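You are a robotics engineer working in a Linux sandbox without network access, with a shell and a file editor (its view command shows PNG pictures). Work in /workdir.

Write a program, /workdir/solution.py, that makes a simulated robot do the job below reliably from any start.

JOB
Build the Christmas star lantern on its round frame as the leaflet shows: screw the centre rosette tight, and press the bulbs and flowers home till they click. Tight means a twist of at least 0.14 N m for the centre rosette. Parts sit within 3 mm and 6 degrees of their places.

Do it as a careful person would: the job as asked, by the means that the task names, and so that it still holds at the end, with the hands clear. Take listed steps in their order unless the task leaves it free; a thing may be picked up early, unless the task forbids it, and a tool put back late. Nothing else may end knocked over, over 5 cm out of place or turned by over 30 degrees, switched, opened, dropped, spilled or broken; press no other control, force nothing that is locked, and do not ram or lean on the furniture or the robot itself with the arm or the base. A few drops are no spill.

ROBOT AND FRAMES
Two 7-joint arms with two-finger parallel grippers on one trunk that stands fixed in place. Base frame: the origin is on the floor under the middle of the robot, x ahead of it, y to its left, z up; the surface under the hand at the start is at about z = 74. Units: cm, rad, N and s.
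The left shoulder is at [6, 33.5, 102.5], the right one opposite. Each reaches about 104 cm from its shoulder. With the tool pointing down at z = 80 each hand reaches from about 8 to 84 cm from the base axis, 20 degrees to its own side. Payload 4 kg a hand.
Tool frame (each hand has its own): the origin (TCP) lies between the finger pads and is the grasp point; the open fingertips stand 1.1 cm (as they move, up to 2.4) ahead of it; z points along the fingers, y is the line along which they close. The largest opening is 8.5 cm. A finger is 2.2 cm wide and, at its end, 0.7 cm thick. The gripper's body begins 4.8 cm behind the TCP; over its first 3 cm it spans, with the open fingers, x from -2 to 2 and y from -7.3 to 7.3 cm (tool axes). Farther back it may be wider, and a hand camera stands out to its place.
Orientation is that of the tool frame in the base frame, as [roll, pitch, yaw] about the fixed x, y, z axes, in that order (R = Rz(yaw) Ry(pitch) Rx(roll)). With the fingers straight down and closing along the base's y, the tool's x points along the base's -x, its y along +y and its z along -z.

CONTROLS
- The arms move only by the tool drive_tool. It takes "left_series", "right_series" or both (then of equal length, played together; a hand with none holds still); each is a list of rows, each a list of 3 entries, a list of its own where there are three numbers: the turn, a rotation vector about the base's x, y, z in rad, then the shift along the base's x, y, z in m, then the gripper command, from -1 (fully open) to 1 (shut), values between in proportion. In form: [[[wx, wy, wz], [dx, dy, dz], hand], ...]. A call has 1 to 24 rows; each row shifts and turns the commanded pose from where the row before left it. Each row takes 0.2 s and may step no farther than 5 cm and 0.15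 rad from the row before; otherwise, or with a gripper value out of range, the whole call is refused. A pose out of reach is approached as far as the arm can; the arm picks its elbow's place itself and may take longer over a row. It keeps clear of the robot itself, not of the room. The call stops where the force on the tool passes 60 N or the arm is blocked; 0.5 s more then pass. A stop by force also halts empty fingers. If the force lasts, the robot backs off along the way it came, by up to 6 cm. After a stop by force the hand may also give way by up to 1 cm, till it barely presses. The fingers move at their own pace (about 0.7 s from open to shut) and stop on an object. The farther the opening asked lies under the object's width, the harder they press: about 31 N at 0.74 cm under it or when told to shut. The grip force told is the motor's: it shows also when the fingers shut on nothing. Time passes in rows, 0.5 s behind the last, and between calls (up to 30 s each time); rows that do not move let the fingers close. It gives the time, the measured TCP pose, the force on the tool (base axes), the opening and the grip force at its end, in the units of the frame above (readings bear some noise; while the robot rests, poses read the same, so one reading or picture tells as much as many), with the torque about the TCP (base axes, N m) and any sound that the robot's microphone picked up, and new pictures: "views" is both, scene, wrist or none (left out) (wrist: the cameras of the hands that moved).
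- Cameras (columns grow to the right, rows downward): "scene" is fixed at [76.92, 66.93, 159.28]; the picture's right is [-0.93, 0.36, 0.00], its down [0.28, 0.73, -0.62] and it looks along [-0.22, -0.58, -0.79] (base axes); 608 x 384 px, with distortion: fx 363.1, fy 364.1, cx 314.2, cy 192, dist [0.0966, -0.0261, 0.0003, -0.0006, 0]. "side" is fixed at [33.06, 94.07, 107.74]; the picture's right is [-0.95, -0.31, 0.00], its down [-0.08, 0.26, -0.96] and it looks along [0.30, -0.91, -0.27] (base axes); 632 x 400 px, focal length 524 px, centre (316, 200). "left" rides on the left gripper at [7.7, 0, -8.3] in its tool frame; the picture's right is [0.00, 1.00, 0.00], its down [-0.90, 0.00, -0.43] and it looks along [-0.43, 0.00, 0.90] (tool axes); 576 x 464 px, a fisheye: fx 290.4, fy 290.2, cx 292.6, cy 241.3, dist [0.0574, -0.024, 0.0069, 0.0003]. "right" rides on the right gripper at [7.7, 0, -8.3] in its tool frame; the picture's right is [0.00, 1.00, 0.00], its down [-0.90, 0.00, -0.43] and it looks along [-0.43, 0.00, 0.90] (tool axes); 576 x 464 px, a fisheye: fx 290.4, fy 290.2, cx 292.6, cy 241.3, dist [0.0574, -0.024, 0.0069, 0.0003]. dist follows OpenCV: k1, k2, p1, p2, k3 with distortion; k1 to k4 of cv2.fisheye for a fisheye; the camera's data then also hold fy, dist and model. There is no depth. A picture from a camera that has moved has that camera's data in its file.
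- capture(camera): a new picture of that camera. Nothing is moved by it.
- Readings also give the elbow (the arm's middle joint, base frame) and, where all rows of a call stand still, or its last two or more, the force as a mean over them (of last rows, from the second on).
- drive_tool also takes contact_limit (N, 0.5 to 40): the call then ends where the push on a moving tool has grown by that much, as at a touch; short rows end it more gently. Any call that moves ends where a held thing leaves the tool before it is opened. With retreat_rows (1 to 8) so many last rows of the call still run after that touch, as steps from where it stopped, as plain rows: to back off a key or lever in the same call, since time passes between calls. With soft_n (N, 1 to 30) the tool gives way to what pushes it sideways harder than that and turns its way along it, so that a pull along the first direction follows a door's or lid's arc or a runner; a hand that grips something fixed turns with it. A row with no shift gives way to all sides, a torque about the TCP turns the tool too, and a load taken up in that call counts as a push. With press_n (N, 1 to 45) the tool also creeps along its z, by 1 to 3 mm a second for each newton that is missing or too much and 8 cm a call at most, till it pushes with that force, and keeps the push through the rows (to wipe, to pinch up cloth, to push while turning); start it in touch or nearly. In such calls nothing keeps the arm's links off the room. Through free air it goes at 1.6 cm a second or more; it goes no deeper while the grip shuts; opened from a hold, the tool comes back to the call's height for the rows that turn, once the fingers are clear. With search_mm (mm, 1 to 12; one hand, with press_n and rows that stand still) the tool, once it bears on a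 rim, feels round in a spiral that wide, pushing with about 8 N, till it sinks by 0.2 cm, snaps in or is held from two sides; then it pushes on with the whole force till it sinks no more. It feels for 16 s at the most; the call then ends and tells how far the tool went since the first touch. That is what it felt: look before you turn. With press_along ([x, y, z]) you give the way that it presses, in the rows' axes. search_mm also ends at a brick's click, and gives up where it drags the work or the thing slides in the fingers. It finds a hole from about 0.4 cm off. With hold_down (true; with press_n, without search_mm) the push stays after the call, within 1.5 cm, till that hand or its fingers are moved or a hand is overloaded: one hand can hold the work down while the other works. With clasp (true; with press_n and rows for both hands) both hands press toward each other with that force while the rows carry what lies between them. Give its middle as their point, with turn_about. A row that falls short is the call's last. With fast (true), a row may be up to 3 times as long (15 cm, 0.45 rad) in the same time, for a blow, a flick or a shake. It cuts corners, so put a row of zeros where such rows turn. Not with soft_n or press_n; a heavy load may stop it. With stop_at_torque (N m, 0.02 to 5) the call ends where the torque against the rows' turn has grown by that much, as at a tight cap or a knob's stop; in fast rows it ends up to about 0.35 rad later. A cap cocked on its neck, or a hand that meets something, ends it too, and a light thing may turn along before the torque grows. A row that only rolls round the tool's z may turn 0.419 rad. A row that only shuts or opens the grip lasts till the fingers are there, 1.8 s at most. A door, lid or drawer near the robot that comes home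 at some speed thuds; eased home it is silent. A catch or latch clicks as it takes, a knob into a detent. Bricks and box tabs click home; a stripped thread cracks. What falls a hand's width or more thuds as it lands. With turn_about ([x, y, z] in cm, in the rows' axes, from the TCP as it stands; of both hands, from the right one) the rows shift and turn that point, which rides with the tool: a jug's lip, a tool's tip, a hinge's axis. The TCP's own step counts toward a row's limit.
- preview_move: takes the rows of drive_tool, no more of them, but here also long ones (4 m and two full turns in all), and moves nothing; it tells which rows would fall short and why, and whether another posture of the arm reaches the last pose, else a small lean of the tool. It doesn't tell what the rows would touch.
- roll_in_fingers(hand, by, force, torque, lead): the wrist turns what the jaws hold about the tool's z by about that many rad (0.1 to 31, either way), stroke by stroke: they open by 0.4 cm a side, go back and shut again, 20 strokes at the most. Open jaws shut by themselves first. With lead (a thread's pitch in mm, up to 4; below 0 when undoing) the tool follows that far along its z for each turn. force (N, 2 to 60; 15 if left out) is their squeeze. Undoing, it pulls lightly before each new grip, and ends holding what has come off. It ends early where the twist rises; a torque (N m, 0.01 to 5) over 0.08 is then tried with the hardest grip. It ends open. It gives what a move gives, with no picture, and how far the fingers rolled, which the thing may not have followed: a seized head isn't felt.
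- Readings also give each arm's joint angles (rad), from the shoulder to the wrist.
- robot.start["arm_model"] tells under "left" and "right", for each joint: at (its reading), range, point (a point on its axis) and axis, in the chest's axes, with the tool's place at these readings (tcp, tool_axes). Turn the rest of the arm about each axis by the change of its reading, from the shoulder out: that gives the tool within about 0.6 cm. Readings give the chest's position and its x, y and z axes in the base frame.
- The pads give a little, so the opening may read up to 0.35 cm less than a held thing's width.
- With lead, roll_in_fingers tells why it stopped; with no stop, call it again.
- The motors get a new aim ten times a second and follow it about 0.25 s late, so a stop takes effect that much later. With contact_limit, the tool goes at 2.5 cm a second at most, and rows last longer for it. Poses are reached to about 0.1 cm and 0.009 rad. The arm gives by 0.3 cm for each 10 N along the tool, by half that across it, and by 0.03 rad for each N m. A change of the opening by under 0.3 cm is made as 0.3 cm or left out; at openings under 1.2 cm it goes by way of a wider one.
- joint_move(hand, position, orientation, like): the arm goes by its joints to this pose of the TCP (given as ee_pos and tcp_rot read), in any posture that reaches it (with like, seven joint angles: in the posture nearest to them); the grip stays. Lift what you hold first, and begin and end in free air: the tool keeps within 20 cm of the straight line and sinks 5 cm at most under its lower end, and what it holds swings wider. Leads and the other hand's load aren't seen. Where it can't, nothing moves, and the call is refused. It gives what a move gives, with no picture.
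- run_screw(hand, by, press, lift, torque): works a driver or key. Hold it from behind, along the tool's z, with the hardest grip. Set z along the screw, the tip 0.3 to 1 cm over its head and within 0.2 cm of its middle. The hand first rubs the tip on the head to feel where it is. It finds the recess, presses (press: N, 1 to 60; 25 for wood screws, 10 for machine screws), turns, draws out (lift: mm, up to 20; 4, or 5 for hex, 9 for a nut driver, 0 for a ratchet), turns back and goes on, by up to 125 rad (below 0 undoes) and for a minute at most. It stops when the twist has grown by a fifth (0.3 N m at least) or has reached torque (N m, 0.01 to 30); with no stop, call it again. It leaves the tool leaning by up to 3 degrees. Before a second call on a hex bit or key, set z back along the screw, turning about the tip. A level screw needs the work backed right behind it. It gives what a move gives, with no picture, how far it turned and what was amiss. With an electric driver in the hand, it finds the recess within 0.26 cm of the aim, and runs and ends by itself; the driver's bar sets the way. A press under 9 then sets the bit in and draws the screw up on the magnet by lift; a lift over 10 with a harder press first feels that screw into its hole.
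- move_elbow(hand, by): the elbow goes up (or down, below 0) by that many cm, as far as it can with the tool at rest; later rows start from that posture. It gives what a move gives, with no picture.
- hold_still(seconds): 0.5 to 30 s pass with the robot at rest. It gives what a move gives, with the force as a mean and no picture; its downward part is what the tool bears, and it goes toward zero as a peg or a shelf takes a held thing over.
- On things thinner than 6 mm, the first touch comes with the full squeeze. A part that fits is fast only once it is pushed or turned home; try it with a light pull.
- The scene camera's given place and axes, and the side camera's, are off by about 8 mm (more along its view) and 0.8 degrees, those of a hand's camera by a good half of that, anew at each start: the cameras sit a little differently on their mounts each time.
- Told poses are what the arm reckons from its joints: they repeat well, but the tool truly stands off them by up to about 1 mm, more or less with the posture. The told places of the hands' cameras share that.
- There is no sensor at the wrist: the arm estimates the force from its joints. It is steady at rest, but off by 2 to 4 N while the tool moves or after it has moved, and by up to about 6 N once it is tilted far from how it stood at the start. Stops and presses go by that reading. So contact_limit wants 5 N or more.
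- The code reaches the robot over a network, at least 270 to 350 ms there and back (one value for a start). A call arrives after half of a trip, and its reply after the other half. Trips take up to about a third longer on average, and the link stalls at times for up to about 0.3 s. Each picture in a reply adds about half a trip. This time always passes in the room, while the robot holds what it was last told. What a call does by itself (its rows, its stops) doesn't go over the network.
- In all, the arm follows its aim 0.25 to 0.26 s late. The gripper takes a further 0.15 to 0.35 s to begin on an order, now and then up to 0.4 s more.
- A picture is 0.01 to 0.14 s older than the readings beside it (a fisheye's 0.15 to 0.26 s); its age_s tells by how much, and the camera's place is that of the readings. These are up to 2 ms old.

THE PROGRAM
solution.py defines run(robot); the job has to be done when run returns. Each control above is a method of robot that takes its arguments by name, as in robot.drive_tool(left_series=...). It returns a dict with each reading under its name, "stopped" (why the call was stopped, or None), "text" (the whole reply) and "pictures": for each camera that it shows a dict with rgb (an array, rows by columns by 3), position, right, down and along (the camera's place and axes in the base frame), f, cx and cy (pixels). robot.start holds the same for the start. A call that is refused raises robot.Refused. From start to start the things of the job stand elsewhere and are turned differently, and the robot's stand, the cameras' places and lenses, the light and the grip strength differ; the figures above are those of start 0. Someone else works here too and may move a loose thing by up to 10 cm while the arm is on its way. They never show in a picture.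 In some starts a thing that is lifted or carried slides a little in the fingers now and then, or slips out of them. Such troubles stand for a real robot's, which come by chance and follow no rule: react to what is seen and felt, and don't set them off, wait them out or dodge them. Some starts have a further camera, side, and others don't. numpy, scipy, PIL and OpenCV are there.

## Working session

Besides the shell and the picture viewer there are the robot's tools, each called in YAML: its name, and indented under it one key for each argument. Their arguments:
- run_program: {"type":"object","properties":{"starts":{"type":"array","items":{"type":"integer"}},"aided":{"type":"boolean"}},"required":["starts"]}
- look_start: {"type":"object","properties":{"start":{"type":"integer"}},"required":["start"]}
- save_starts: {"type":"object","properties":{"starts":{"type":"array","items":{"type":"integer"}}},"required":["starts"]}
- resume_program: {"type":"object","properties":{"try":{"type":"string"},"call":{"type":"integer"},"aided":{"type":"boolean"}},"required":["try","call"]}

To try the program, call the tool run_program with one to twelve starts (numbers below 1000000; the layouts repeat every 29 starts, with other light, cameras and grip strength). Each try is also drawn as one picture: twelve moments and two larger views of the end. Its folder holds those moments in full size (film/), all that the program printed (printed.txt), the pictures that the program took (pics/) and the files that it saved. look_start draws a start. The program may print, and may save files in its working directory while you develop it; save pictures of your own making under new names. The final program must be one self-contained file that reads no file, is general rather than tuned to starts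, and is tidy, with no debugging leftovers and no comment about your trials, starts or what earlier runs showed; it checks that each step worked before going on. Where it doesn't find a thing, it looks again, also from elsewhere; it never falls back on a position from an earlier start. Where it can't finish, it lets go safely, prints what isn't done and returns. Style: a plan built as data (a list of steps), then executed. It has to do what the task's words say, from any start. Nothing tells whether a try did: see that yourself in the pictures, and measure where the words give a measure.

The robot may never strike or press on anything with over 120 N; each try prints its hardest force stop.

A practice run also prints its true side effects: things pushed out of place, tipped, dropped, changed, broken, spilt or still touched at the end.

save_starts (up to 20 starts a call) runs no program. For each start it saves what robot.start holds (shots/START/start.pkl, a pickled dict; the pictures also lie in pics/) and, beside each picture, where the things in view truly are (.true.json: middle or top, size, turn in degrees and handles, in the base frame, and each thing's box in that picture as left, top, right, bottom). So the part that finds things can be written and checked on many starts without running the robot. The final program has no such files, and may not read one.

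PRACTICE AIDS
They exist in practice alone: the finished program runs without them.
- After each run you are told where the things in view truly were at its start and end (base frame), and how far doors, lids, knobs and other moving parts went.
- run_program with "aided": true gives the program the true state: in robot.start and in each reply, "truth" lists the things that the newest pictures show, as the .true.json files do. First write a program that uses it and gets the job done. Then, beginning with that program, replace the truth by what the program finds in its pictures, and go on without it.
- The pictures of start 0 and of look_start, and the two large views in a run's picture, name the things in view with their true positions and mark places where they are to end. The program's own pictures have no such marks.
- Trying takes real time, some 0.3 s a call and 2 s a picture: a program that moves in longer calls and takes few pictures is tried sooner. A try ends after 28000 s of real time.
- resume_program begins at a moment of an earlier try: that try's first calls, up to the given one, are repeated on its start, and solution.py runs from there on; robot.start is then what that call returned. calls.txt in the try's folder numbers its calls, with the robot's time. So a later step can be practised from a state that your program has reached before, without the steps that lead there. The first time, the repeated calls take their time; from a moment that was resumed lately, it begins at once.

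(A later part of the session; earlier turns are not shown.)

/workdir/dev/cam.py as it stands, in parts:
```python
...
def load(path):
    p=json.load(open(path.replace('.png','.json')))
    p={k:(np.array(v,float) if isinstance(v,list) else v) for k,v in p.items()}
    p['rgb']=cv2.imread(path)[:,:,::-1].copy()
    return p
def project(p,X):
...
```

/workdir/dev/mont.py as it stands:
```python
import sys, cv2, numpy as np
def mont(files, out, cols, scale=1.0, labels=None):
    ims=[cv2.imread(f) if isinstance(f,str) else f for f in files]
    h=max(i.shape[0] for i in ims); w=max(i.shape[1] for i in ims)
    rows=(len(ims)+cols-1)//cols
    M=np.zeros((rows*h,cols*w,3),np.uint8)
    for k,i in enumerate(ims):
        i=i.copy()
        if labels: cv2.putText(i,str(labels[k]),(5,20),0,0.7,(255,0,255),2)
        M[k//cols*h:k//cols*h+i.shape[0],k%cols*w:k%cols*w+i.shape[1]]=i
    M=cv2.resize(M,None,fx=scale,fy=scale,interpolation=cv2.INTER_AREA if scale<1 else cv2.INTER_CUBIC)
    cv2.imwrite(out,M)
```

View /workdir/dev/m1.png

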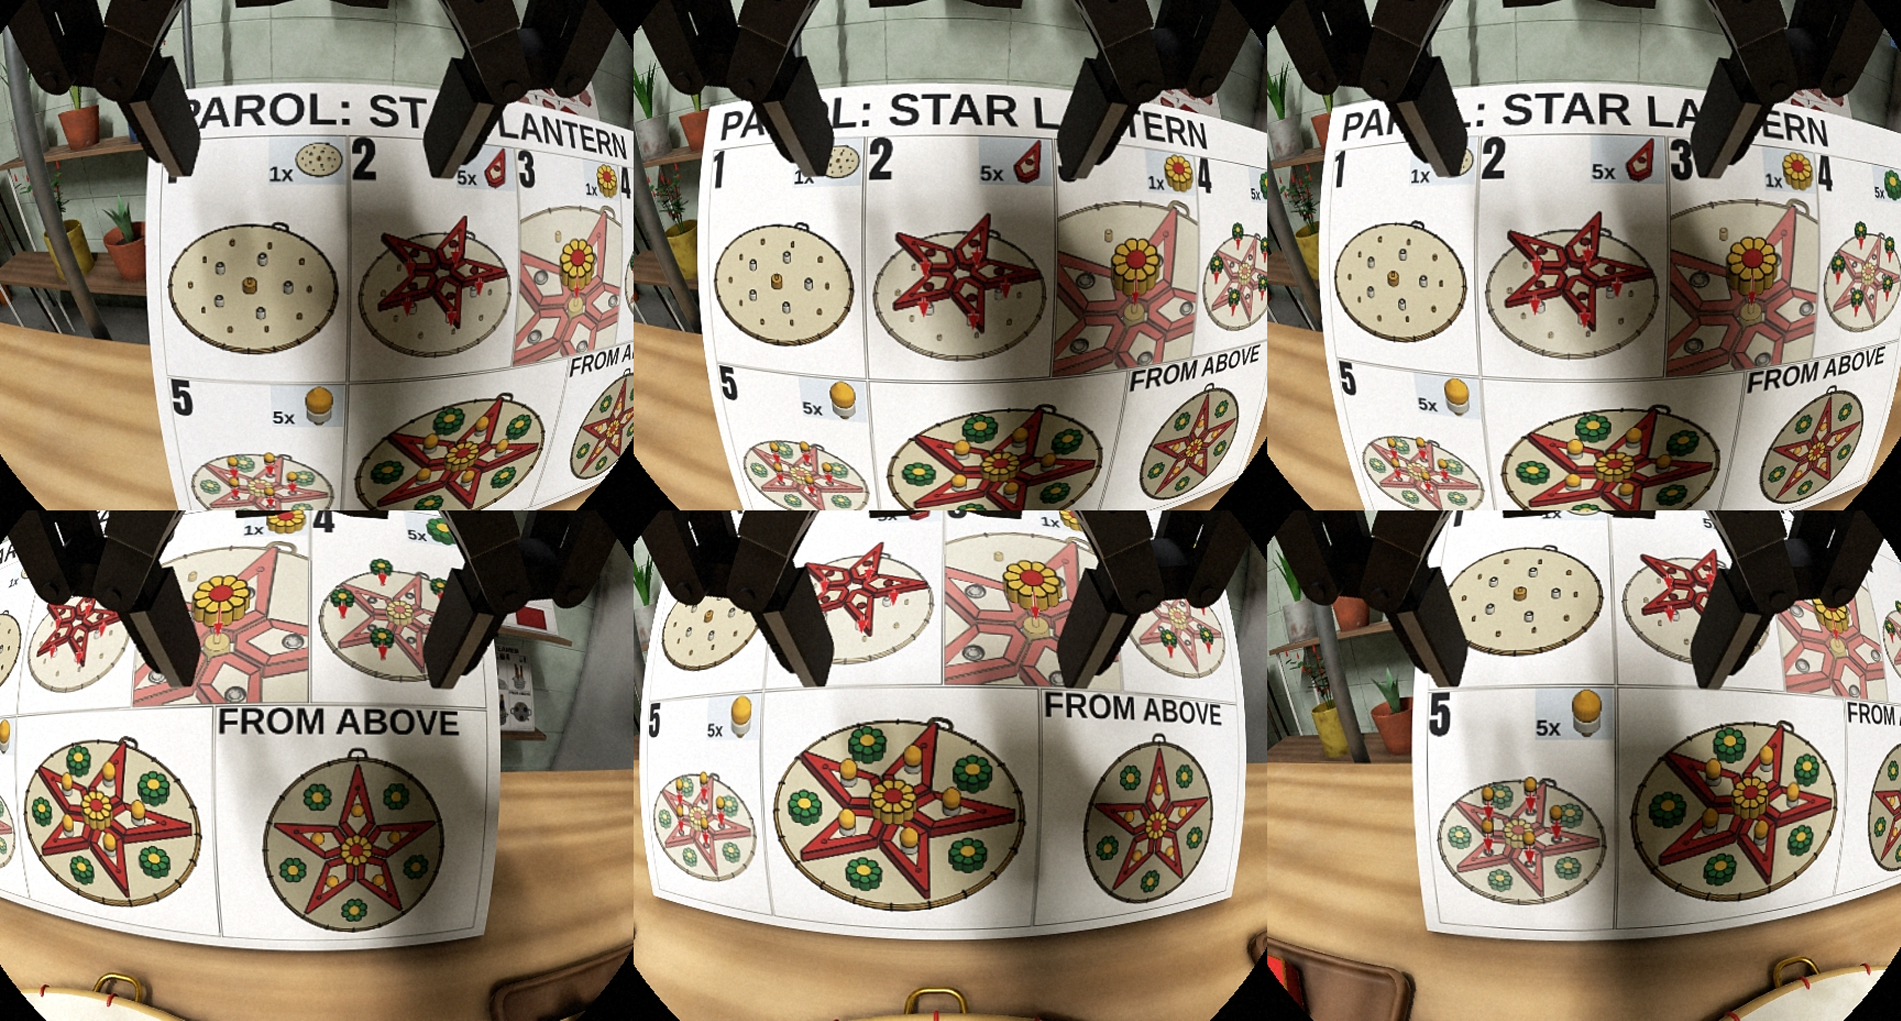

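View /workdir/dev/m2.png

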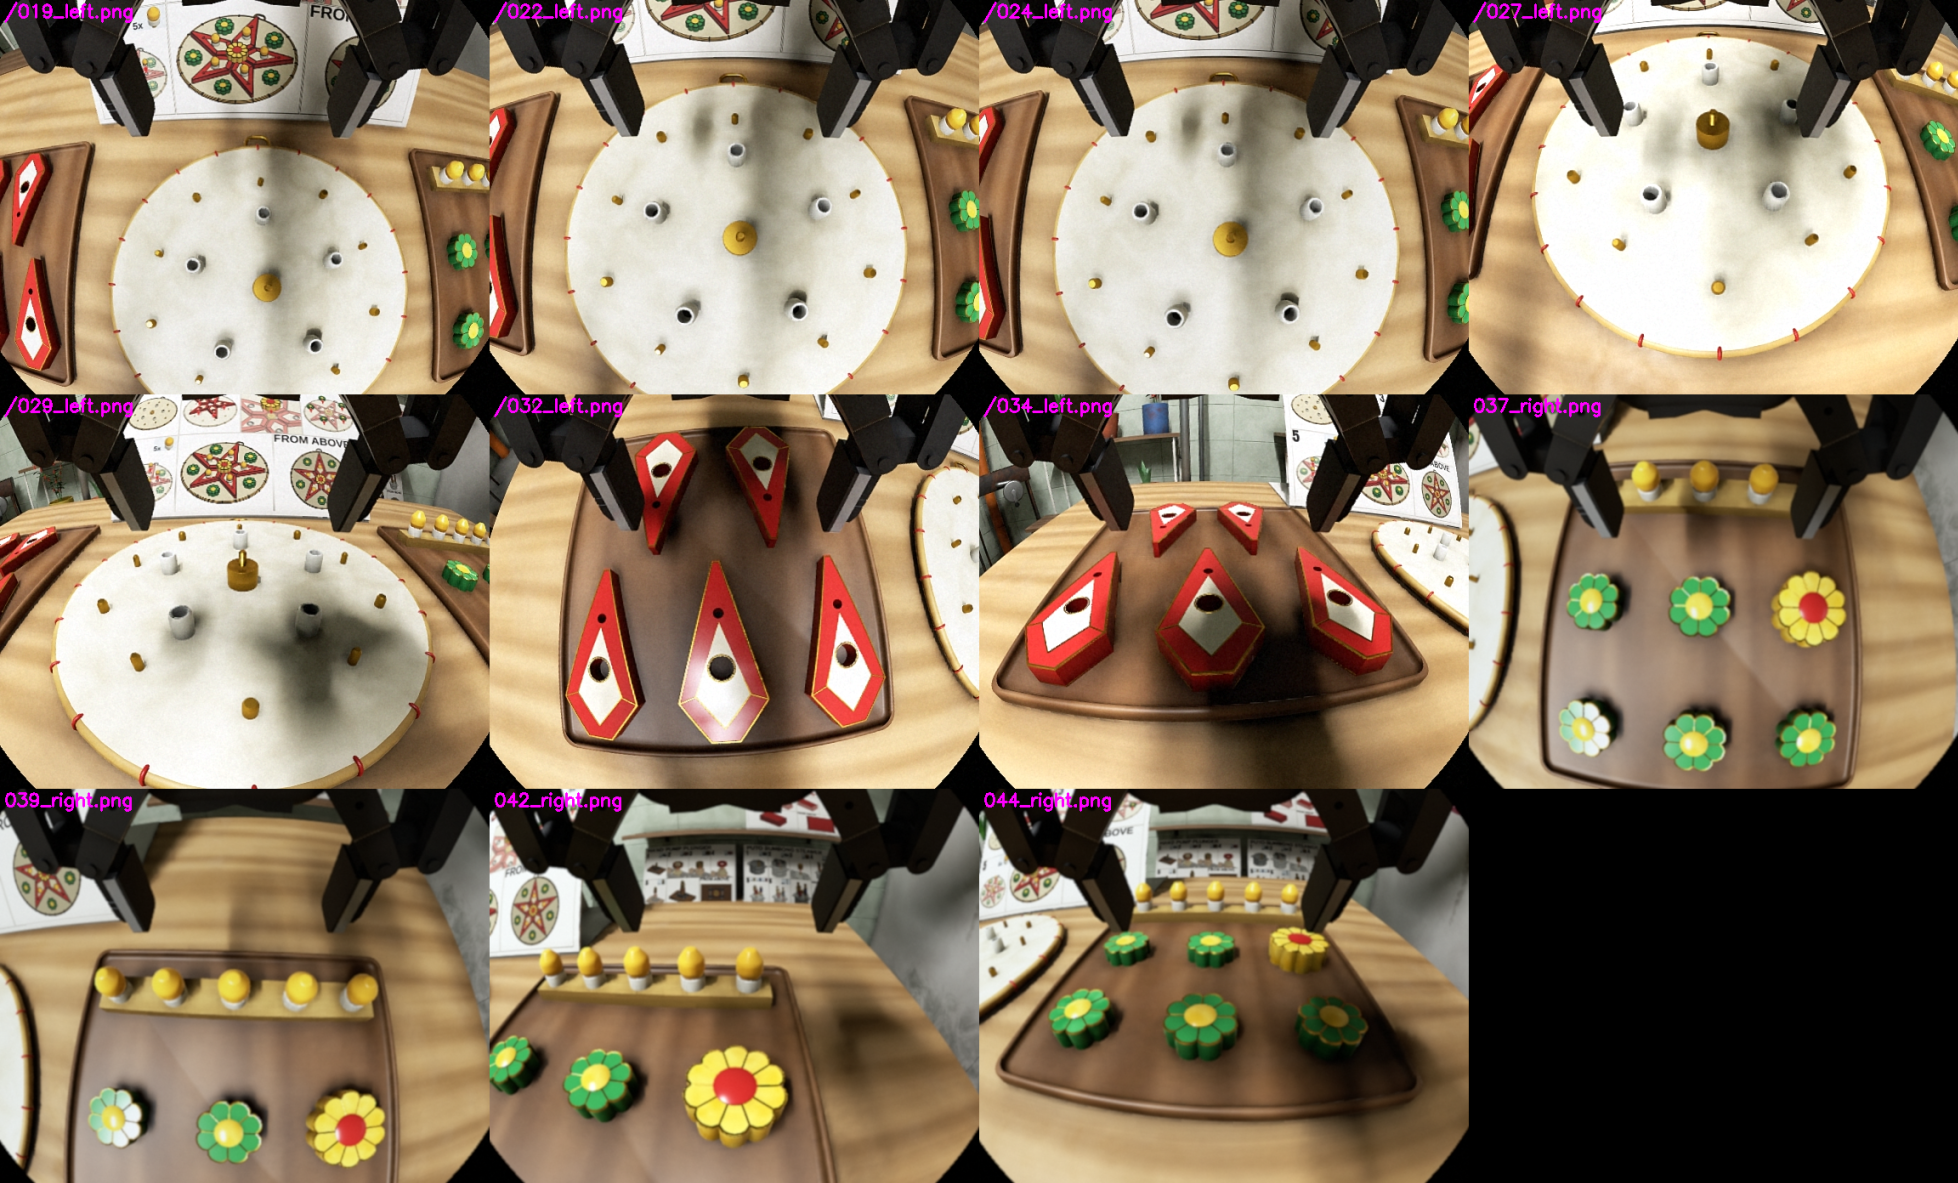

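```bash
cd /workdir; head -12 runs/005_start0/printed.txt
```

```text
 left t 2.9 [79.05, 5.04, 99.55] [3.14, 0.606, -3.141] F [-4.0, 1.1, -1.7] M [-0.3, -0.61, 0.04] w 8.51 0.1 stop None {}
time_s: 2.9
left_ee_pos: [79.05, 5.04, 99.55]
left_tcp_rot: [3.14, 0.606, -3.141]
left_ft_force: [-4.0, 1.1, -1.7]
left_mean force: [-3.23, 1.94, -2.11]
left_moment: [-0.3, -0.61, 0.04]
left_gripper_width: 8.51
left_grip_force: 0.1
left_joint angles: [0.283, 0.883, -0.483, 0.904, 0.808, 0.97, 2.316]
left_elbow: [37.2, 24.6, 129.4]
right_ee_pos: [48.92, -23.71, 99.01]
```

```bash
cd /workdir; cat > dev/crop.py <<'E'
import sys; sys.path.insert(0,'/workdir/dev')
from cam import *
from mont import mont
def virt(p,X,half,n=400,up=(0,0,1)):
    # pinhole view aimed at X, spanning +-half cm there
    X=np.array(X,float); d=X-p['position']; d/=np.linalg.norm(d)
    r=np.cross(d,up); r/=np.linalg.norm(r); dn=np.cross(d,r)
    g=(np.arange(n)-(n-1)/2)*2*half/n
    P=X+g[None,:,None]*r+g[:,None,None]*dn
    uv=project(p,P).astype(np.float32)
    return cv2.remap(p['rgb'],uv[...,0],uv[...,1],cv2.INTER_CUBIC)[:,:,::-1].copy()
E
python3 -c "
import sys; sys.path.insert(0,'dev')
from crop import *
L=lambda n: load('runs/005_start0/pics/'+n+'.png')
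ims=[virt(L('029_left'),[63.6,4.8,77],3),virt(L('029_left'),[58.5,8.3,76.3],2),virt(L('029_left'),[53.6,4.5,76],2),virt(L('029_left'),[55.6,10.5,76],2),
virt(L('022_left'),[63.6,4.8,77],3,up=(1,0,0)),virt(L('022_left'),[58.5,8.3,76.3],2,up=(1,0,0)),virt(L('034_left'),[57.9,37.6,76],6),virt(L('042_right'),[74.3,-32.2,77],3.5),
virt(L('042_right'),[64.8,-35.4,76],3.5),virt(L('044_right'),[64.8,-35.4,76],3.5),virt(L('044_right'),[55.5,-27.1,75.5],3.5),virt(L('044_right'),[74.3,-32.2,77],3.5)]
mont(ims,'dev/m1.png',4)
"
```

```text
(no output)
```

View /workdir/dev/m1.png

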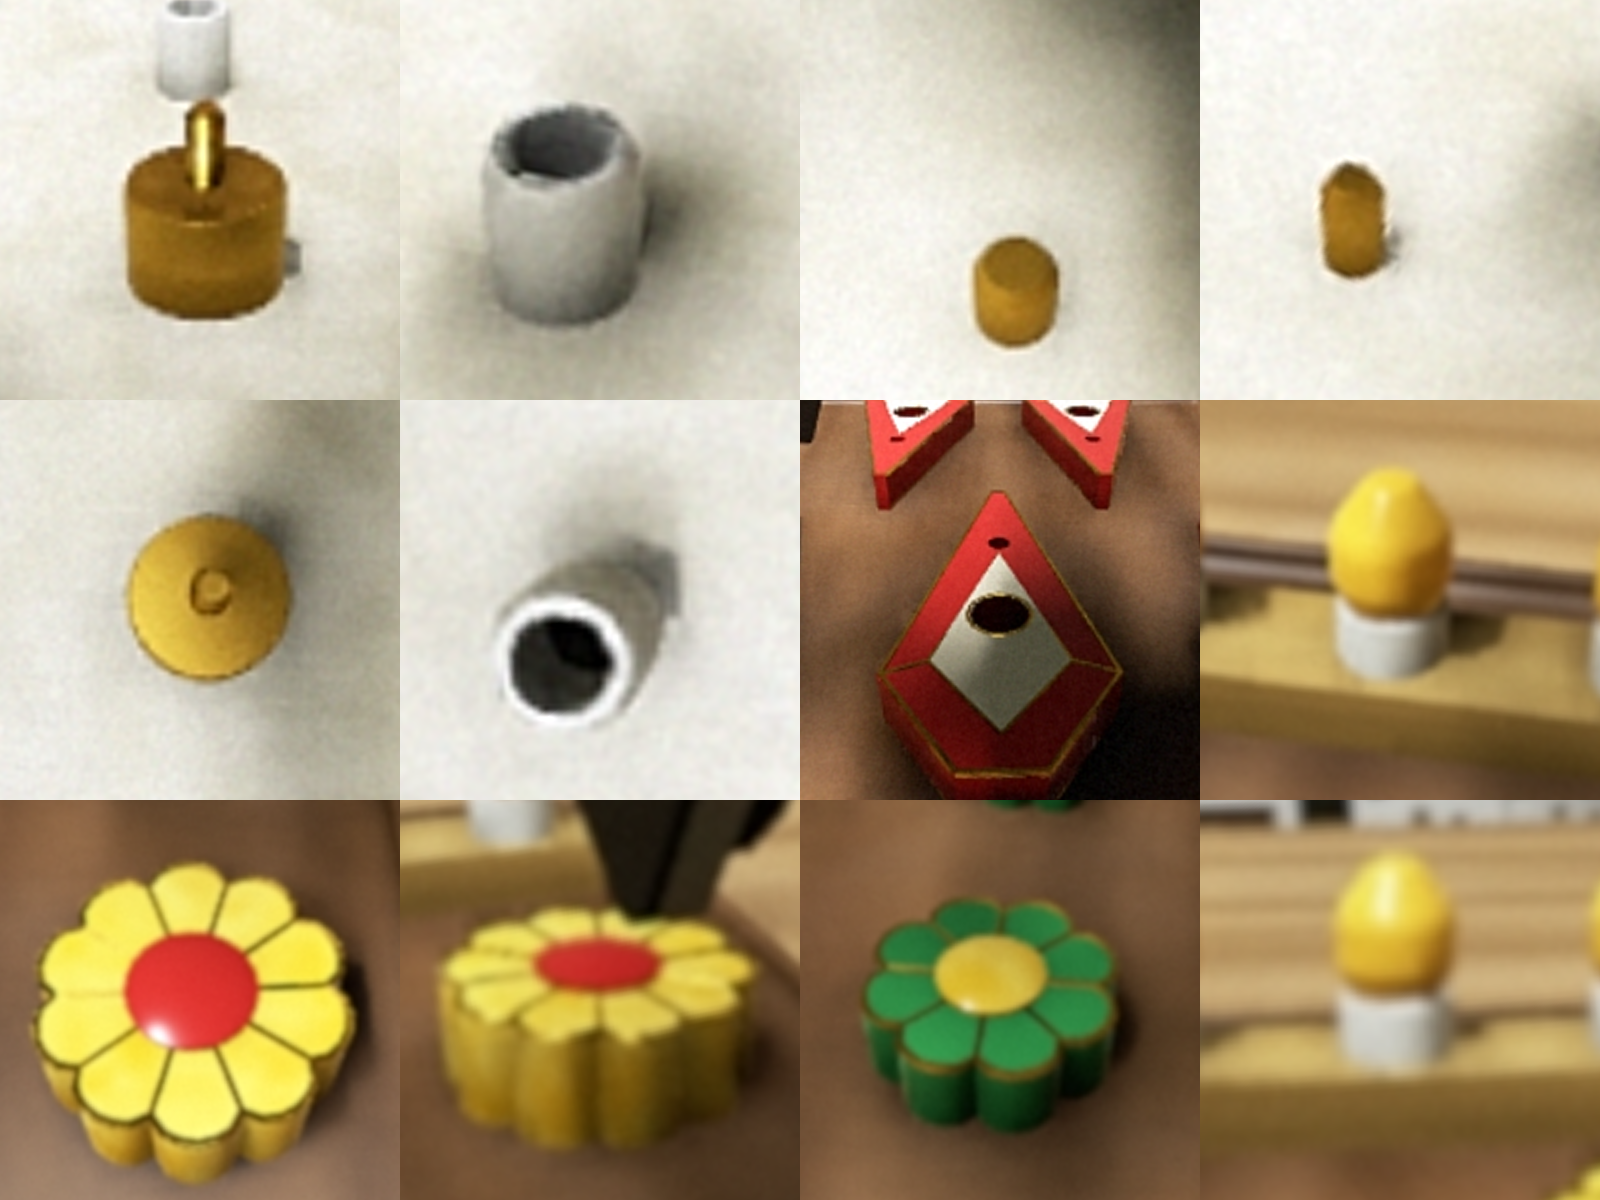

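```bash
cd /workdir; cat > dev/truth.py <<'E'
import json,glob,numpy as np
def things(i):
    th={}
    for f in glob.glob(f'/workdir/shots/{i}/pics/*.true.json'):
        for t in json.load(open(f))['things']: th[(t['name'],tuple(t['centre']))]=t
    out={}
    for k,t in th.items(): out.setdefault(t['name'].split()[-1],[]).append(t)
    return out
E
python3 -c "
import sys,pickle; sys.path.insert(0,'dev')
from truth import *
m=pickle.load(open('shots/0/start.pkl','rb'))['arm_model']['left']
P=np.array(m['point']);print(np.linalg.norm(P[3]-P[1]),np.linalg.norm(P[5]-P[3]),np.linalg.norm(np.array(m['tcp'])-P[5]))
L=np.array([6,33.5]);R=np.array([6,-33.5])
for i in range(29):
    t=things(i); f=np.array(t['frame'][0]['centre'][:2])-[0.9,0]
    c=lambda k:np.array([x['centre'][:2] for x in t[k]])
    a=np.radians(np.arange(5)*72);u=np.c_[np.cos(a),np.sin(a)]
    n=lambda p,s:np.linalg.norm(p-s,axis=-1).max().round(0)
    print(i,f,'ctr L/R',n(f,L),n(f,R),'sock L/R',n(f+6.3*u,L),n(f+6.3*u,R),'peg R',n(f-10.6*u,R),'pick pt',n(c('point'),L),'bulb',n(c('bulb'),R),'yaws',sorted(int(x['yaw']) for x in t['point']),t['bulb'][0]['yaw'],sorted(int(x['yaw']) for x in t['flower']), (c('point').mean(0)-f).round(),(c('flower').mean(0)-f).round())
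"
```

```text
42.08204486476388 31.442833841751604 30.950156703965167
0 [63.6  4.8] ctr L/R 64.0 69.0 sock L/R 70.0 74.0 peg R 80.0 pick pt 66.0 bulb 70.0 yaws [-90, -87, -84, 90, 93] -92.0 [-92, -92, -92, -92, -92] [-0. 33.] [ -4. -30.]
1 [64.1 11.1] ctr L/R 62.0 73.0 sock L/R 68.0 79.0 peg R 84.0 pick pt 67.0 bulb 69.0 yaws [-93, -90, -87, 87, 90] -83.0 [-83, -83, -83, -83, -83] [-1. 31.] [ -7. -31.]
2 [59.4  9.7] ctr L/R 58.0 69.0 sock L/R 64.0 74.0 peg R 79.0 pick pt 64.0 bulb 68.0 yaws [-92, -89, -86, 88, 91] -94.0 [-94, -94, -94, -94, -94] [ 1. 31.] [ -4. -31.]
3 [58.7 15. ] ctr L/R 56.0 72.0 sock L/R 62.0 77.0 peg R 82.0 pick pt 62.0 bulb 68.0 yaws [-93, -90, -87, 87, 90] -94.0 [-94, -94, -94, -94, -94] [-1. 31.] [ -4. -31.]
4 [58.1 10.5] ctr L/R 57.0 68.0 sock L/R 63.0 74.0 peg R 79.0 pick pt 63.0 bulb 69.0 yaws [-96, -93, -90, 84, 87] -92.0 [-92, -92, -92, -92, -92] [ 0. 34.] [ -2. -29.]
5 [62.8 10.3] ctr L/R 61.0 72.0 sock L/R 67.0 77.0 peg R 82.0 pick pt 68.0 bulb 74.0 yaws [-94, -91, -88, 86, 89] -90.0 [-90, -90, -90, -90, -90] [ 1. 34.] [ -2. -29.]
6 [58.9  0.1] ctr L/R 63.0 63.0 sock L/R 68.0 68.0 peg R 73.0 pick pt 62.0 bulb 65.0 yaws [-90, -87, -84, 90, 93] -96.0 [-96, -96, -96, -96, -96] [ 1. 32.] [ -5. -29.]
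7 [63.4  4.4] ctr L/R 64.0 69.0 sock L/R 70.0 74.0 peg R 79.0 pick pt 67.0 bulb 73.0 yaws [-93, -90, -87, 87, 90] -92.0 [-92, -92, -92, -92, -92] [ 1. 32.] [ -2. -28.]
8 [64.6 10.5] ctr L/R 63.0 73.0 sock L/R 69.0 79.0 peg R 84.0 pick pt 67.0 bulb 73.0 yaws [-90, -87, -84, 90, 93] -90.0 [-90, -90, -90, -90, -90] [-1. 32.] [ -4. -28.]
9 [63.2  5.1] ctr L/R 64.0 69.0 sock L/R 70.0 74.0 peg R 80.0 pick pt 66.0 bulb 71.0 yaws [-91, -88, -85, 89, 92] -98.0 [-98, -98, -98, -98, -98] [-0. 33.] [ -3. -30.]
10 [58.5 11.7] ctr L/R 57.0 69.0 sock L/R 63.0 75.0 peg R 80.0 pick pt 62.0 bulb 65.0 yaws [-92, -89, -86, 88, 91] -94.0 [-94, -94, -94, -94, -94] [-0. 30.] [ -7. -29.]
11 [57.6 10.4] ctr L/R 57.0 68.0 sock L/R 62.0 73.0 peg R 78.0 pick pt 62.0 bulb 66.0 yaws [-91, -88, -85, 89, 92] -101.0 [-101, -101, -101, -101, -101] [ 1. 31.] [ -4. -31.]
12 [64.3  9. ] ctr L/R 63.0 72.0 sock L/R 69.0 77.0 peg R 83.0 pick pt 68.0 bulb 71.0 yaws [-97, -94, -91, 83, 86] -88.0 [-88, -88, -88, -88, -88] [ 0. 33.] [ -6. -29.]
13 [59.4 10.7] ctr L/R 58.0 69.0 sock L/R 64.0 75.0 peg R 80.0 pick pt 62.0 bulb 68.0 yaws [-91, -88, -85, 89, 92] -87.0 [-87, -87, -87, -87, -87] [-1. 30.] [ -3. -30.]
14 [58.8 10.7] ctr L/R 58.0 69.0 sock L/R 63.0 74.0 peg R 79.0 pick pt 62.0 bulb 67.0 yaws [-94, -91, -88, 86, 89] -84.0 [-84, -84, -84, -84, -84] [-1. 31.] [ -4. -31.]
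15 [69.9  5.5] ctr L/R 70.0 75.0 sock L/R 76.0 80.0 peg R 85.0 pick pt 72.0 bulb 75.0 yaws [-90, -87, -84, 90, 93] -97.0 [-97, -97, -97, -97, -97] [-0. 32.] [ -6. -29.]
16 [63.6 -0.3] ctr L/R 67.0 66.0 sock L/R 72.0 72.0 peg R 77.0 pick pt 67.0 bulb 70.0 yaws [-86, -83, -80, 94, 97] -89.0 [-89, -89, -89, -89, -89] [ 1. 34.] [ -4. -31.]
17 [63.7 -5.3] ctr L/R 70.0 64.0 sock L/R 75.0 70.0 peg R 75.0 pick pt 66.0 bulb 69.0 yaws [-92, -89, -86, 88, 91] -91.0 [-91, -91, -91, -91, -91] [-1. 32.] [ -4. -30.]
18 [64.5 10.4] ctr L/R 63.0 73.0 sock L/R 69.0 78.0 peg R 84.0 pick pt 69.0 bulb 70.0 yaws [-94, -91, -88, 86, 89] -88.0 [-88, -88, -88, -88, -88] [ 1. 31.] [ -7. -30.]
19 [63.9 15.3] ctr L/R 61.0 76.0 sock L/R 67.0 81.0 peg R 86.0 pick pt 68.0 bulb 74.0 yaws [-98, -95, -92, 82, 85] -91.0 [-91, -91, -91, -91, -91] [-0. 32.] [ -4. -30.]
20 [64.5  6.3] ctr L/R 65.0 71.0 sock L/R 70.0 76.0 peg R 81.0 pick pt 67.0 bulb 68.0 yaws [-98, -95, -92, 82, 85] -91.0 [-91, -91, -91, -91, -91] [-0. 32.] [ -8. -31.]
21 [58.6 -5.6] ctr L/R 66.0 60.0 sock L/R 71.0 65.0 peg R 70.0 pick pt 62.0 bulb 66.0 yaws [-91, -88, -85, 89, 92] -98.0 [-98, -98, -98, -98, -98] [-0. 31.] [ -3. -30.]
22 [64.6  5.5] ctr L/R 65.0 70.0 sock L/R 71.0 76.0 peg R 81.0 pick pt 68.0 bulb 71.0 yaws [-95, -92, -89, 85, 88] -95.0 [-95, -95, -95, -95, -95] [ 0. 31.] [ -5. -31.]
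23 [64.1 15.1] ctr L/R 61.0 76.0 sock L/R 67.0 81.0 peg R 86.0 pick pt 69.0 bulb 75.0 yaws [-87, -84, -81, 93, 96] -92.0 [-92, -92, -92, -92, -92] [ 0. 34.] [ -3. -30.]
24 [64.3  4.3] ctr L/R 65.0 69.0 sock L/R 71.0 75.0 peg R 80.0 pick pt 68.0 bulb 71.0 yaws [-91, -88, -85, 89, 92] -93.0 [-93, -93, -93, -93, -93] [ 1. 33.] [ -5. -31.]
25 [58.4 10. ] ctr L/R 57.0 68.0 sock L/R 63.0 74.0 peg R 79.0 pick pt 62.0 bulb 67.0 yaws [-88, -85, -82, 92, 95] -96.0 [-96, -96, -96, -96, -96] [ 0. 33.] [ -4. -30.]
26 [64.2  6.1] ctr L/R 64.0 70.0 sock L/R 70.0 76.0 peg R 81.0 pick pt 67.0 bulb 69.0 yaws [-93, -90, -87, 87, 90] -90.0 [-90, -90, -90, -90, -90] [-0. 30.] [ -7. -30.]
27 [64.3  5.2] ctr L/R 65.0 70.0 sock L/R 71.0 75.0 peg R 81.0 pick pt 66.0 bulb 69.0 yaws [-94, -91, -88, 86, 89] -95.0 [-95, -95, -95, -95, -95] [-1. 31.] [ -7. -29.]
28 [57.8  9.8] ctr L/R 57.0 68.0 sock L/R 63.0 73.0 peg R 78.0 pick pt 63.0 bulb 68.0 yaws [-92, -89, -86, 88, 91] -87.0 [-87, -87, -87, -87, -87] [ 1. 32.] [ -2. -30.]
```

```bash
cd /workdir; cat > dev/base.py <<'E'
import numpy as np, pickle, cv2
from scipy.spatial.transform import Rotation as Rot
def Rz(a): return Rot.from_euler('z',a,degrees=True).as_matrix()
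def orient(h,t): return Rot.from_euler('yz',[-t,h],degrees=True).as_matrix()@np.diag([1.,-1.,-1.])
CAM=np.array([7.7,0,-8.3])
class A:
    def __init__(s,robot):
        s.r=robot; s.last=robot.start
        s.g={h:(-1. if robot.start[h+'_gripper_width']>8.3 else (1. if robot.start[h+'_grip_force']>5 else 1-2*robot.start[h+'_gripper_width']/8.5)) for h in ('left','right')}
    def pos(s,h): return np.array(s.last[h+'_ee_pos'],float)
    def rot(s,h): return Rot.from_euler('xyz',s.last[h+'_tcp_rot']).as_matrix()
    def ht(s,h):
        R=s.rot(h); hd=np.degrees(np.arctan2(R[0,1],-R[1,1]))
        lo=-220 if h=='left' else -140
        hd=(hd-lo)%360+lo
        return hd,np.degrees(np.arctan2(R[2,0],-R[2,2]))
    def show(s,h,tag=''):
        l=s.last
        extra=[x for x in l['text'].split('\n') if not x.startswith(('left_','right_','chest','time_s','left joints','right joints'))]
        print(tag,h[0],'t',l['time_s'],l[h+'_ee_pos'],np.round(s.ht(h),1),'F',l.get(h+'_mean force',l[h+'_ft_force']),'M',l[h+'_moment'],'w',l[h+'_gripper_width'],l[h+'_grip_force'],*extra)
    def drive(s,h,rows,**k):
        s.last=s.r.drive_tool(**{h+'_series':rows},**k); return s.last
    def still(s,h,n=1): return [[[0,0,0],[0,0,0],s.g[h]]]*n
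    def move(s,h,p=None,hd=None,t=None,w=None,step=4.0,rest=1,**k):
        if w is not None: s.g[h]=float(np.clip(1-2*w/8.5,-1,1))
        d=np.zeros(3) if p is None else np.array(p,float)-s.pos(h)
        h0,t0=s.ht(h)
        keep=hd is None and t is None
        hd=h0 if hd is None else hd; t=t0 if t is None else t
        n=int(max(1,np.ceil(np.linalg.norm(d)/step),np.ceil(np.hypot(hd-h0,t-t0)/7.5)))
        rows=[];R=s.rot(h)
        for i in range(1,n+1):
            R2=R if keep else orient(h0+(hd-h0)*i/n,t0+(t-t0)*i/n)
            rows.append([list(Rot.from_matrix(R2@R.T).as_rotvec()),list(d/n/100),s.g[h]]);R=R2
        rows+=s.still(h,rest)
        while rows:
            s.drive(h,rows[:24],**k); rows=rows[24:]
            if s.last['stopped']: break
        return s.last
    def cap(s,c):
        s.shot=s.r.capture(camera=c); return s.shot['pictures'][c]
    def look(s,h,cam,hd,t):
        p=np.array(cam,float)-orient(hd,t)@CAM
        s.move(h,p,hd,t,rest=3); s.show(h,str(p.round(1))); print('   ',s.last[h+'_joint angles'],s.last[h+'_elbow']); return s.cap(h)
E
cat > dev/e2.py <<'E'
def run(robot):
    a=A(robot)
    c=np.array([63.6,4.8,75])
    def aim(h,hd,t,dist,off=(0,0,0)):
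        R=orient(hd,t); al=R@np.array([-.35,0,.937])*0+R@np.array([-.3,0,.954])
        a.look(h,c+off-dist*al,hd,t)
    a.move('right',[45,-35,100])
    for hd,t,d in ((-180,0,24),(-180,-20,22),(-135,0,22),(-90,0,22),(-90,20,22),(-45,25,22),(-45,25,30),(-45,40,22),(0,25,22),(0,10,20),(45,20,22),(90,0,22)): aim('left',hd,t,d)
    a.move('left',[55,25,95],0,25)
    a.look('left',[58,37,96],0,20)
    a.look('left',[71,37,96],0,20)
    a.move('left',[45,40,100],0,0)
    for hd,t,d in ((180,-10,22),(180,-25,22),(135,0,22),(90,15,22),(45,25,22),(45,25,30),(45,40,22),(0,25,22),(-45,10,22)): aim('right',hd,t,d)
    a.move('right',[55,-25,95],0,25)
    a.look('right',[60,-28,96],0,25)
    a.look('right',[72,-28,96],0,30)
E
cat dev/base.py dev/e2.py > solution.py
```

```text
(no output)
```

run_program:
  starts: [0]

```text
start 0: the program ran to its end; ended at 89 s after 54 calls; force stops 0; side effects: none; picture: runs/006_start0/film.png
truly, at the start (base frame, cm): round lantern frame middle [64.5, 4.8, 76.1], turned -88.0 degrees; star point middle [57.4, 46.1, 75.4], turned -90.0 degrees; star point middle [57.9, 37.6, 75.4], turned -87.0 degrees; star point middle [58.4, 29.2, 75.4], turned -84.0 degrees; star point middle [71.3, 42.8, 75.4], turned 90.0 degrees; star point middle [71.8, 34.2, 75.4], turned 93.0 degrees; lantern bulb middle [74.7, -18.7, 77.0], turned -92.0 degrees; shell flower middle [55.7, -19.1, 75.5], turned -92.0 degrees; lantern bulb middle [74.6, -23.2, 77.0], turned -92.0 degrees; shell flower middle [55.5, -27.1, 75.5], turned -92.0 degrees; lantern bulb middle [74.5, -27.7, 77.0], turned -92.0 degrees; shell flower middle [55.2, -35.1, 75.5], turned -92.0 degrees; lantern bulb middle [74.3, -32.2, 77.0], turned -92.0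 degrees; shell flower middle [65.2, -19.4, 75.5], turned -92.0 degrees; lantern bulb middle [74.2, -36.7, 77.0], turned -92.0 degrees; shell flower middle [65.0, -27.4, 75.5], turned -92.0 degrees
truly, at the end (base frame, cm): round lantern frame middle [64.5, 4.8, 76.1], turned -88.0 degrees; star point middle [57.4, 46.1, 75.4], turned -90.0 degrees; star point middle [57.9, 37.6, 75.4], turned -87.0 degrees; star point middle [58.4, 29.2, 75.4], turned -84.0 degrees; star point middle [71.3, 42.8, 75.4], turned 90.0 degrees; star point middle [71.8, 34.2, 75.4], turned 93.0 degrees; lantern bulb middle [74.7, -18.7, 77.0], turned -92.0 degrees; shell flower middle [55.7, -19.1, 75.5], turned -92.0 degrees; lantern bulb middle [74.6, -23.2, 77.0], turned -92.0 degrees; shell flower middle [55.5, -27.1, 75.5], turned -92.0 degrees; lantern bulb middle [74.5, -27.7, 77.0], turned -92.0 degrees; shell flower middle [55.2, -35.1, 75.5], turned -92.0 degrees; lantern bulb middle [74.3, -32.2, 77.0], turned -92.0 degrees; shell flower middle [65.2, -19.4, 75.5], turned -92.0 degrees; lantern bulb middle [74.2, -36.7, 77.0], turned -92.0 degrees; shell flower middle [65.0, -27.4, 75.5], turned -92.0 degrees
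.  85.6] l t 44.7 [53.58, 36.95, 85.53] [ 0.2 20. ] F [-1.64, 0.34, -2.1] M [-0.16, -0.23, 0.05] w 8.51 0.1
    [0.244, 0.49, 0.482, 2.066, -0.794, 0.389, 0.852] [25.61, 28.69, 139.49]
[66.6 37.  85.6] l t 47.5 [66.65, 36.96, 85.54] [ 0.2 19.7] F [-2.67, 0.77, -1.39] M [-0.08, -0.5, -0.06] w 8.51 0.0
    [0.272, 0.731, 0.576, 1.614, -0.716, 0.637, 0.642] [33.5, 25.98, 133.6]
[62.5  4.8 87.7] r t 54.5 [62.52, 4.72, 87.72] [179.8  -9.7] F [-0.58, 1.09, -2.72] M [-0.2, -0.02, 0.11] w 8.51 0.1
    [0.356, 1.045, -0.778, 0.93, 0.813, 1.279, 2.136] [40.21, -21.09, 124.0]
[59.2  4.8 87. ] r t 57.1 [59.23, 4.82, 86.98] [180.2 -25.4] F [-0.06, 1.41, -2.64] M [-0.31, 0.02, -0.13] w 8.51 0.1
    [0.405, 0.876, -0.667, 1.391, 1.077, 0.953, 1.7] [35.69, -21.0, 129.71]
[64.4  4.  87.7] r t 60.6 [64.41, 4.02, 87.71] [135.    0.2] F [-0.16, -0.28, -0.87] M [-0.22, 0.15, 0.04] w 8.51 0.1
    [0.426, 1.183, -0.689, 0.503, 0.627, 1.559, 1.62] [41.61, -17.6, 118.7]
[63.6  0.5 87. ] r t 64.0 [63.56, 0.46, 86.98] [90. 15.] F [-0.45, 1.29, -2.82] M [-0.01, 0.17, 0.19] w 8.51 0.1
    [0.138, 1.026, -0.724, 0.998, 0.419, 1.134, 0.892] [41.51, -28.79, 124.58]
[59.1  0.3 86. ] r t 67.7 [59.11, 0.34, 85.99] [44.9 24.8] F [-0.5, 0.39, -2.09] M [0.19, 0.19, 0.01] w 8.51 0.1
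    [0.258, 0.73, -0.393, 1.602, 0.325, 0.445, 0.016] [33.09, -26.5, 133.99]
[58.4 -0.4 94. ] r t 70.3 [58.37, -0.44, 93.91] [44.9 24.9] F [-0.73, 1.41, -1.85] M [-0.24, -0.21, 0.04] w 8.51 0.0
    [0.209, 0.606, -0.461, 1.548, 0.271, 0.623, 0.058] [29.31, -28.7, 137.3]
[57.2 -1.6 84. ] r t 73.2 [57.18, -1.54, 84.04] [45.2 40. ] F [1.07, 2.12, -2.81] M [-0.09, 0.22, 0.09] w 8.51 0.1
    [0.234, 0.696, -0.288, 1.97, 0.389, -0.173, -0.012] [32.31, -27.3, 134.91]
[57.2  4.8 86. ] r t 76.6 [57.3, 4.81, 86.01] [ 0.3 25.3] F [-0.35, 0.32, -1.8] M [-0.21, -0.18, 0.07] w 8.51 0.0
    [1.098, 0.798, 0.56, 1.496, -0.175, 0.595, -0.621] [20.4, -6.3, 131.62]
[61.3  7.1 87.3] r t 80.1 [61.26, 7.07, 87.22] [-45.  10.] F [-0.99, 0.46, -1.83] M [-0.1, -0.12, 0.14] w 8.51 0.1
    [0.888, 1.096, 0.646, 0.7, -0.4, 1.417, -1.297] [30.2, -4.22, 121.42]
[ 56.5 -28.   85.2] r t 85.8 [56.6, -28.04, 85.12] [-0.3 25. ] F [-0.24, 0.83, -3.03] M [-0.15, -0.18, 0.13] w 8.51 0.0
    [0.286, 0.508, 0.215, 2.053, -0.314, 0.166, 0.173] [25.92, -27.71, 139.19]
[ 69.5 -28.   85. ] r t 88.6 [69.49, -28.01, 85.0] [ 0.2 29.9] F [1.19, 0.83, -1.7] M [-0.2, 0.02, 0.0] w 8.51 0.1
    [0.23, 0.696, 0.199, 1.703, -0.309, 0.241, 0.173] [32.49, -27.4, 134.71]
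```

```bash
cd /workdir; head -26 runs/006_start0/printed.txt | cut -c1-110; python3 -c "
import sys,glob; sys.path.insert(0,'dev')
from mont import *
fs=sorted(glob.glob('runs/006_start0/pics/*.png'))
fs=[f for f in fs if '000_' not in f]
mont(fs,'dev/m2.png',7,0.48,[f[-13:] for f in fs])
"
```

```text
[64.1  4.8 89.6] l t 4.2 [64.06, 4.83, 89.54] [-1.798e+02  1.000e-01] F [-0.83, 0.89, -1.85] M [-0.2, -0.19, 0
    [0.243, 1.007, -0.606, 0.843, 0.508, 1.407, 2.449] [40.5, 25.11, 125.3]
[60.3  4.8 87.3] l t 6.9 [60.3, 4.8, 87.33] [-180.4  -20.2] F [-1.24, 2.27, -1.77] M [-0.12, -0.32, -0.18] w 8
    [0.26, 0.757, -0.536, 1.508, 0.815, 0.81, 1.995] [33.9, 26.19, 133.29]
[64.4  5.6 87.7] l t 10.2 [64.32, 5.58, 87.7] [-1.348e+02  1.000e-01] F [-0.78, 1.79, -1.27] M [-0.33, -0.12, 
    [0.26, 1.0, -0.496, 0.878, 0.422, 1.346, 1.709] [40.2, 24.51, 125.49]
[63.6  5.9 87.7] l t 13.6 [63.59, 5.9, 87.72] [-90.   -0.4] F [-0.31, 0.61, -2.31] M [-0.08, -0.01, -0.04] w 8
    [0.312, 0.956, -0.335, 0.923, 0.286, 1.306, 0.983] [38.79, 22.98, 126.91]
[63.6 10.2 86.5] l t 16.4 [63.63, 10.18, 86.46] [-90.   20.2] F [-1.77, 0.5, 0.48] M [-0.16, -0.12, 0.09] w 8.
    [-0.052, 0.913, -0.541, 1.215, 0.096, 0.993, 1.243] [38.99, 35.4, 128.51]
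[59.1  9.3 86. ] l t 19.8 [59.08, 9.27, 86.1] [-44.9  25.2] F [-1.55, 1.07, -0.1] M [-0.07, -0.19, -0.03] w 8.
    [0.14, 0.639, -0.269, 1.754, -0.084, 0.37, 0.532] [30.79, 30.08, 136.41]
[58.4 10.  94. ] l t 22.3 [58.34, 10.03, 93.94] [-44.9  25.2] F [-2.85, 0.31, -0.32] M [0.02, -0.31, 0.09] w 8
    [0.112, 0.497, -0.284, 1.693, -0.094, 0.571, 0.518] [25.87, 31.3, 139.5]
[57.2 11.2 84. ] l t 25.0 [57.23, 11.15, 83.99] [-45.1  39.6] F [-3.16, 1.05, 1.5] M [-0.06, -0.3, -0.03] w 8.
    [-0.236, 0.749, -0.634, 2.058, -0.117, -0.143, 0.775] [33.41, 40.3, 133.61]
[57.2  4.8 86. ] l t 28.6 [57.2, 4.72, 86.06] [ 0.  25.2] F [-1.57, 2.09, -1.59] M [-0.25, -0.05, 0.13] w 8.51
    [1.155, 0.766, 0.838, 1.737, -0.644, 0.518, -0.072] [18.59, 6.29, 132.48]
[60.1  4.8 85.3] l t 31.2 [60.08, 4.81, 85.28] [0.1 9.9] F [-2.08, 1.42, -1.43] M [-0.31, -0.34, 0.04] w 8.51 
    [0.918, 0.876, 0.768, 1.367, -0.613, 0.974, -0.082] [26.41, 7.49, 129.11]
[59.8  1.  86.5] l t 34.7 [59.82, 1.07, 86.53] [45. 20.] F [-1.97, 3.12, -3.66] M [-0.37, -0.14, -0.25] w 8.51
    [1.15, 1.079, 1.094, 1.162, -0.616, 1.197, -1.044] [21.99, -0.69, 121.91]
[63.6  3.7 87.7] l t 38.2 [63.66, 3.73, 87.74] [89.8 -0.1] F [-1.98, 0.4, -1.31] M [0.13, -0.25, -0.04] w 8.51
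    [0.815, 1.098, 1.054, 0.904, -0.888, 1.508, -1.628] [32.51, 6.1, 121.2]
[53.6 37.  85.6] l t 44.7 [53.58, 36.95, 85.53] [ 0.2 20. ] F [-1.64, 0.34, -2.1] M [-0.16, -0.23, 0.05] w 8.5
    [0.244, 0.49, 0.482, 2.066, -0.794, 0.389, 0.852] [25.61, 28.69, 139.49]
```

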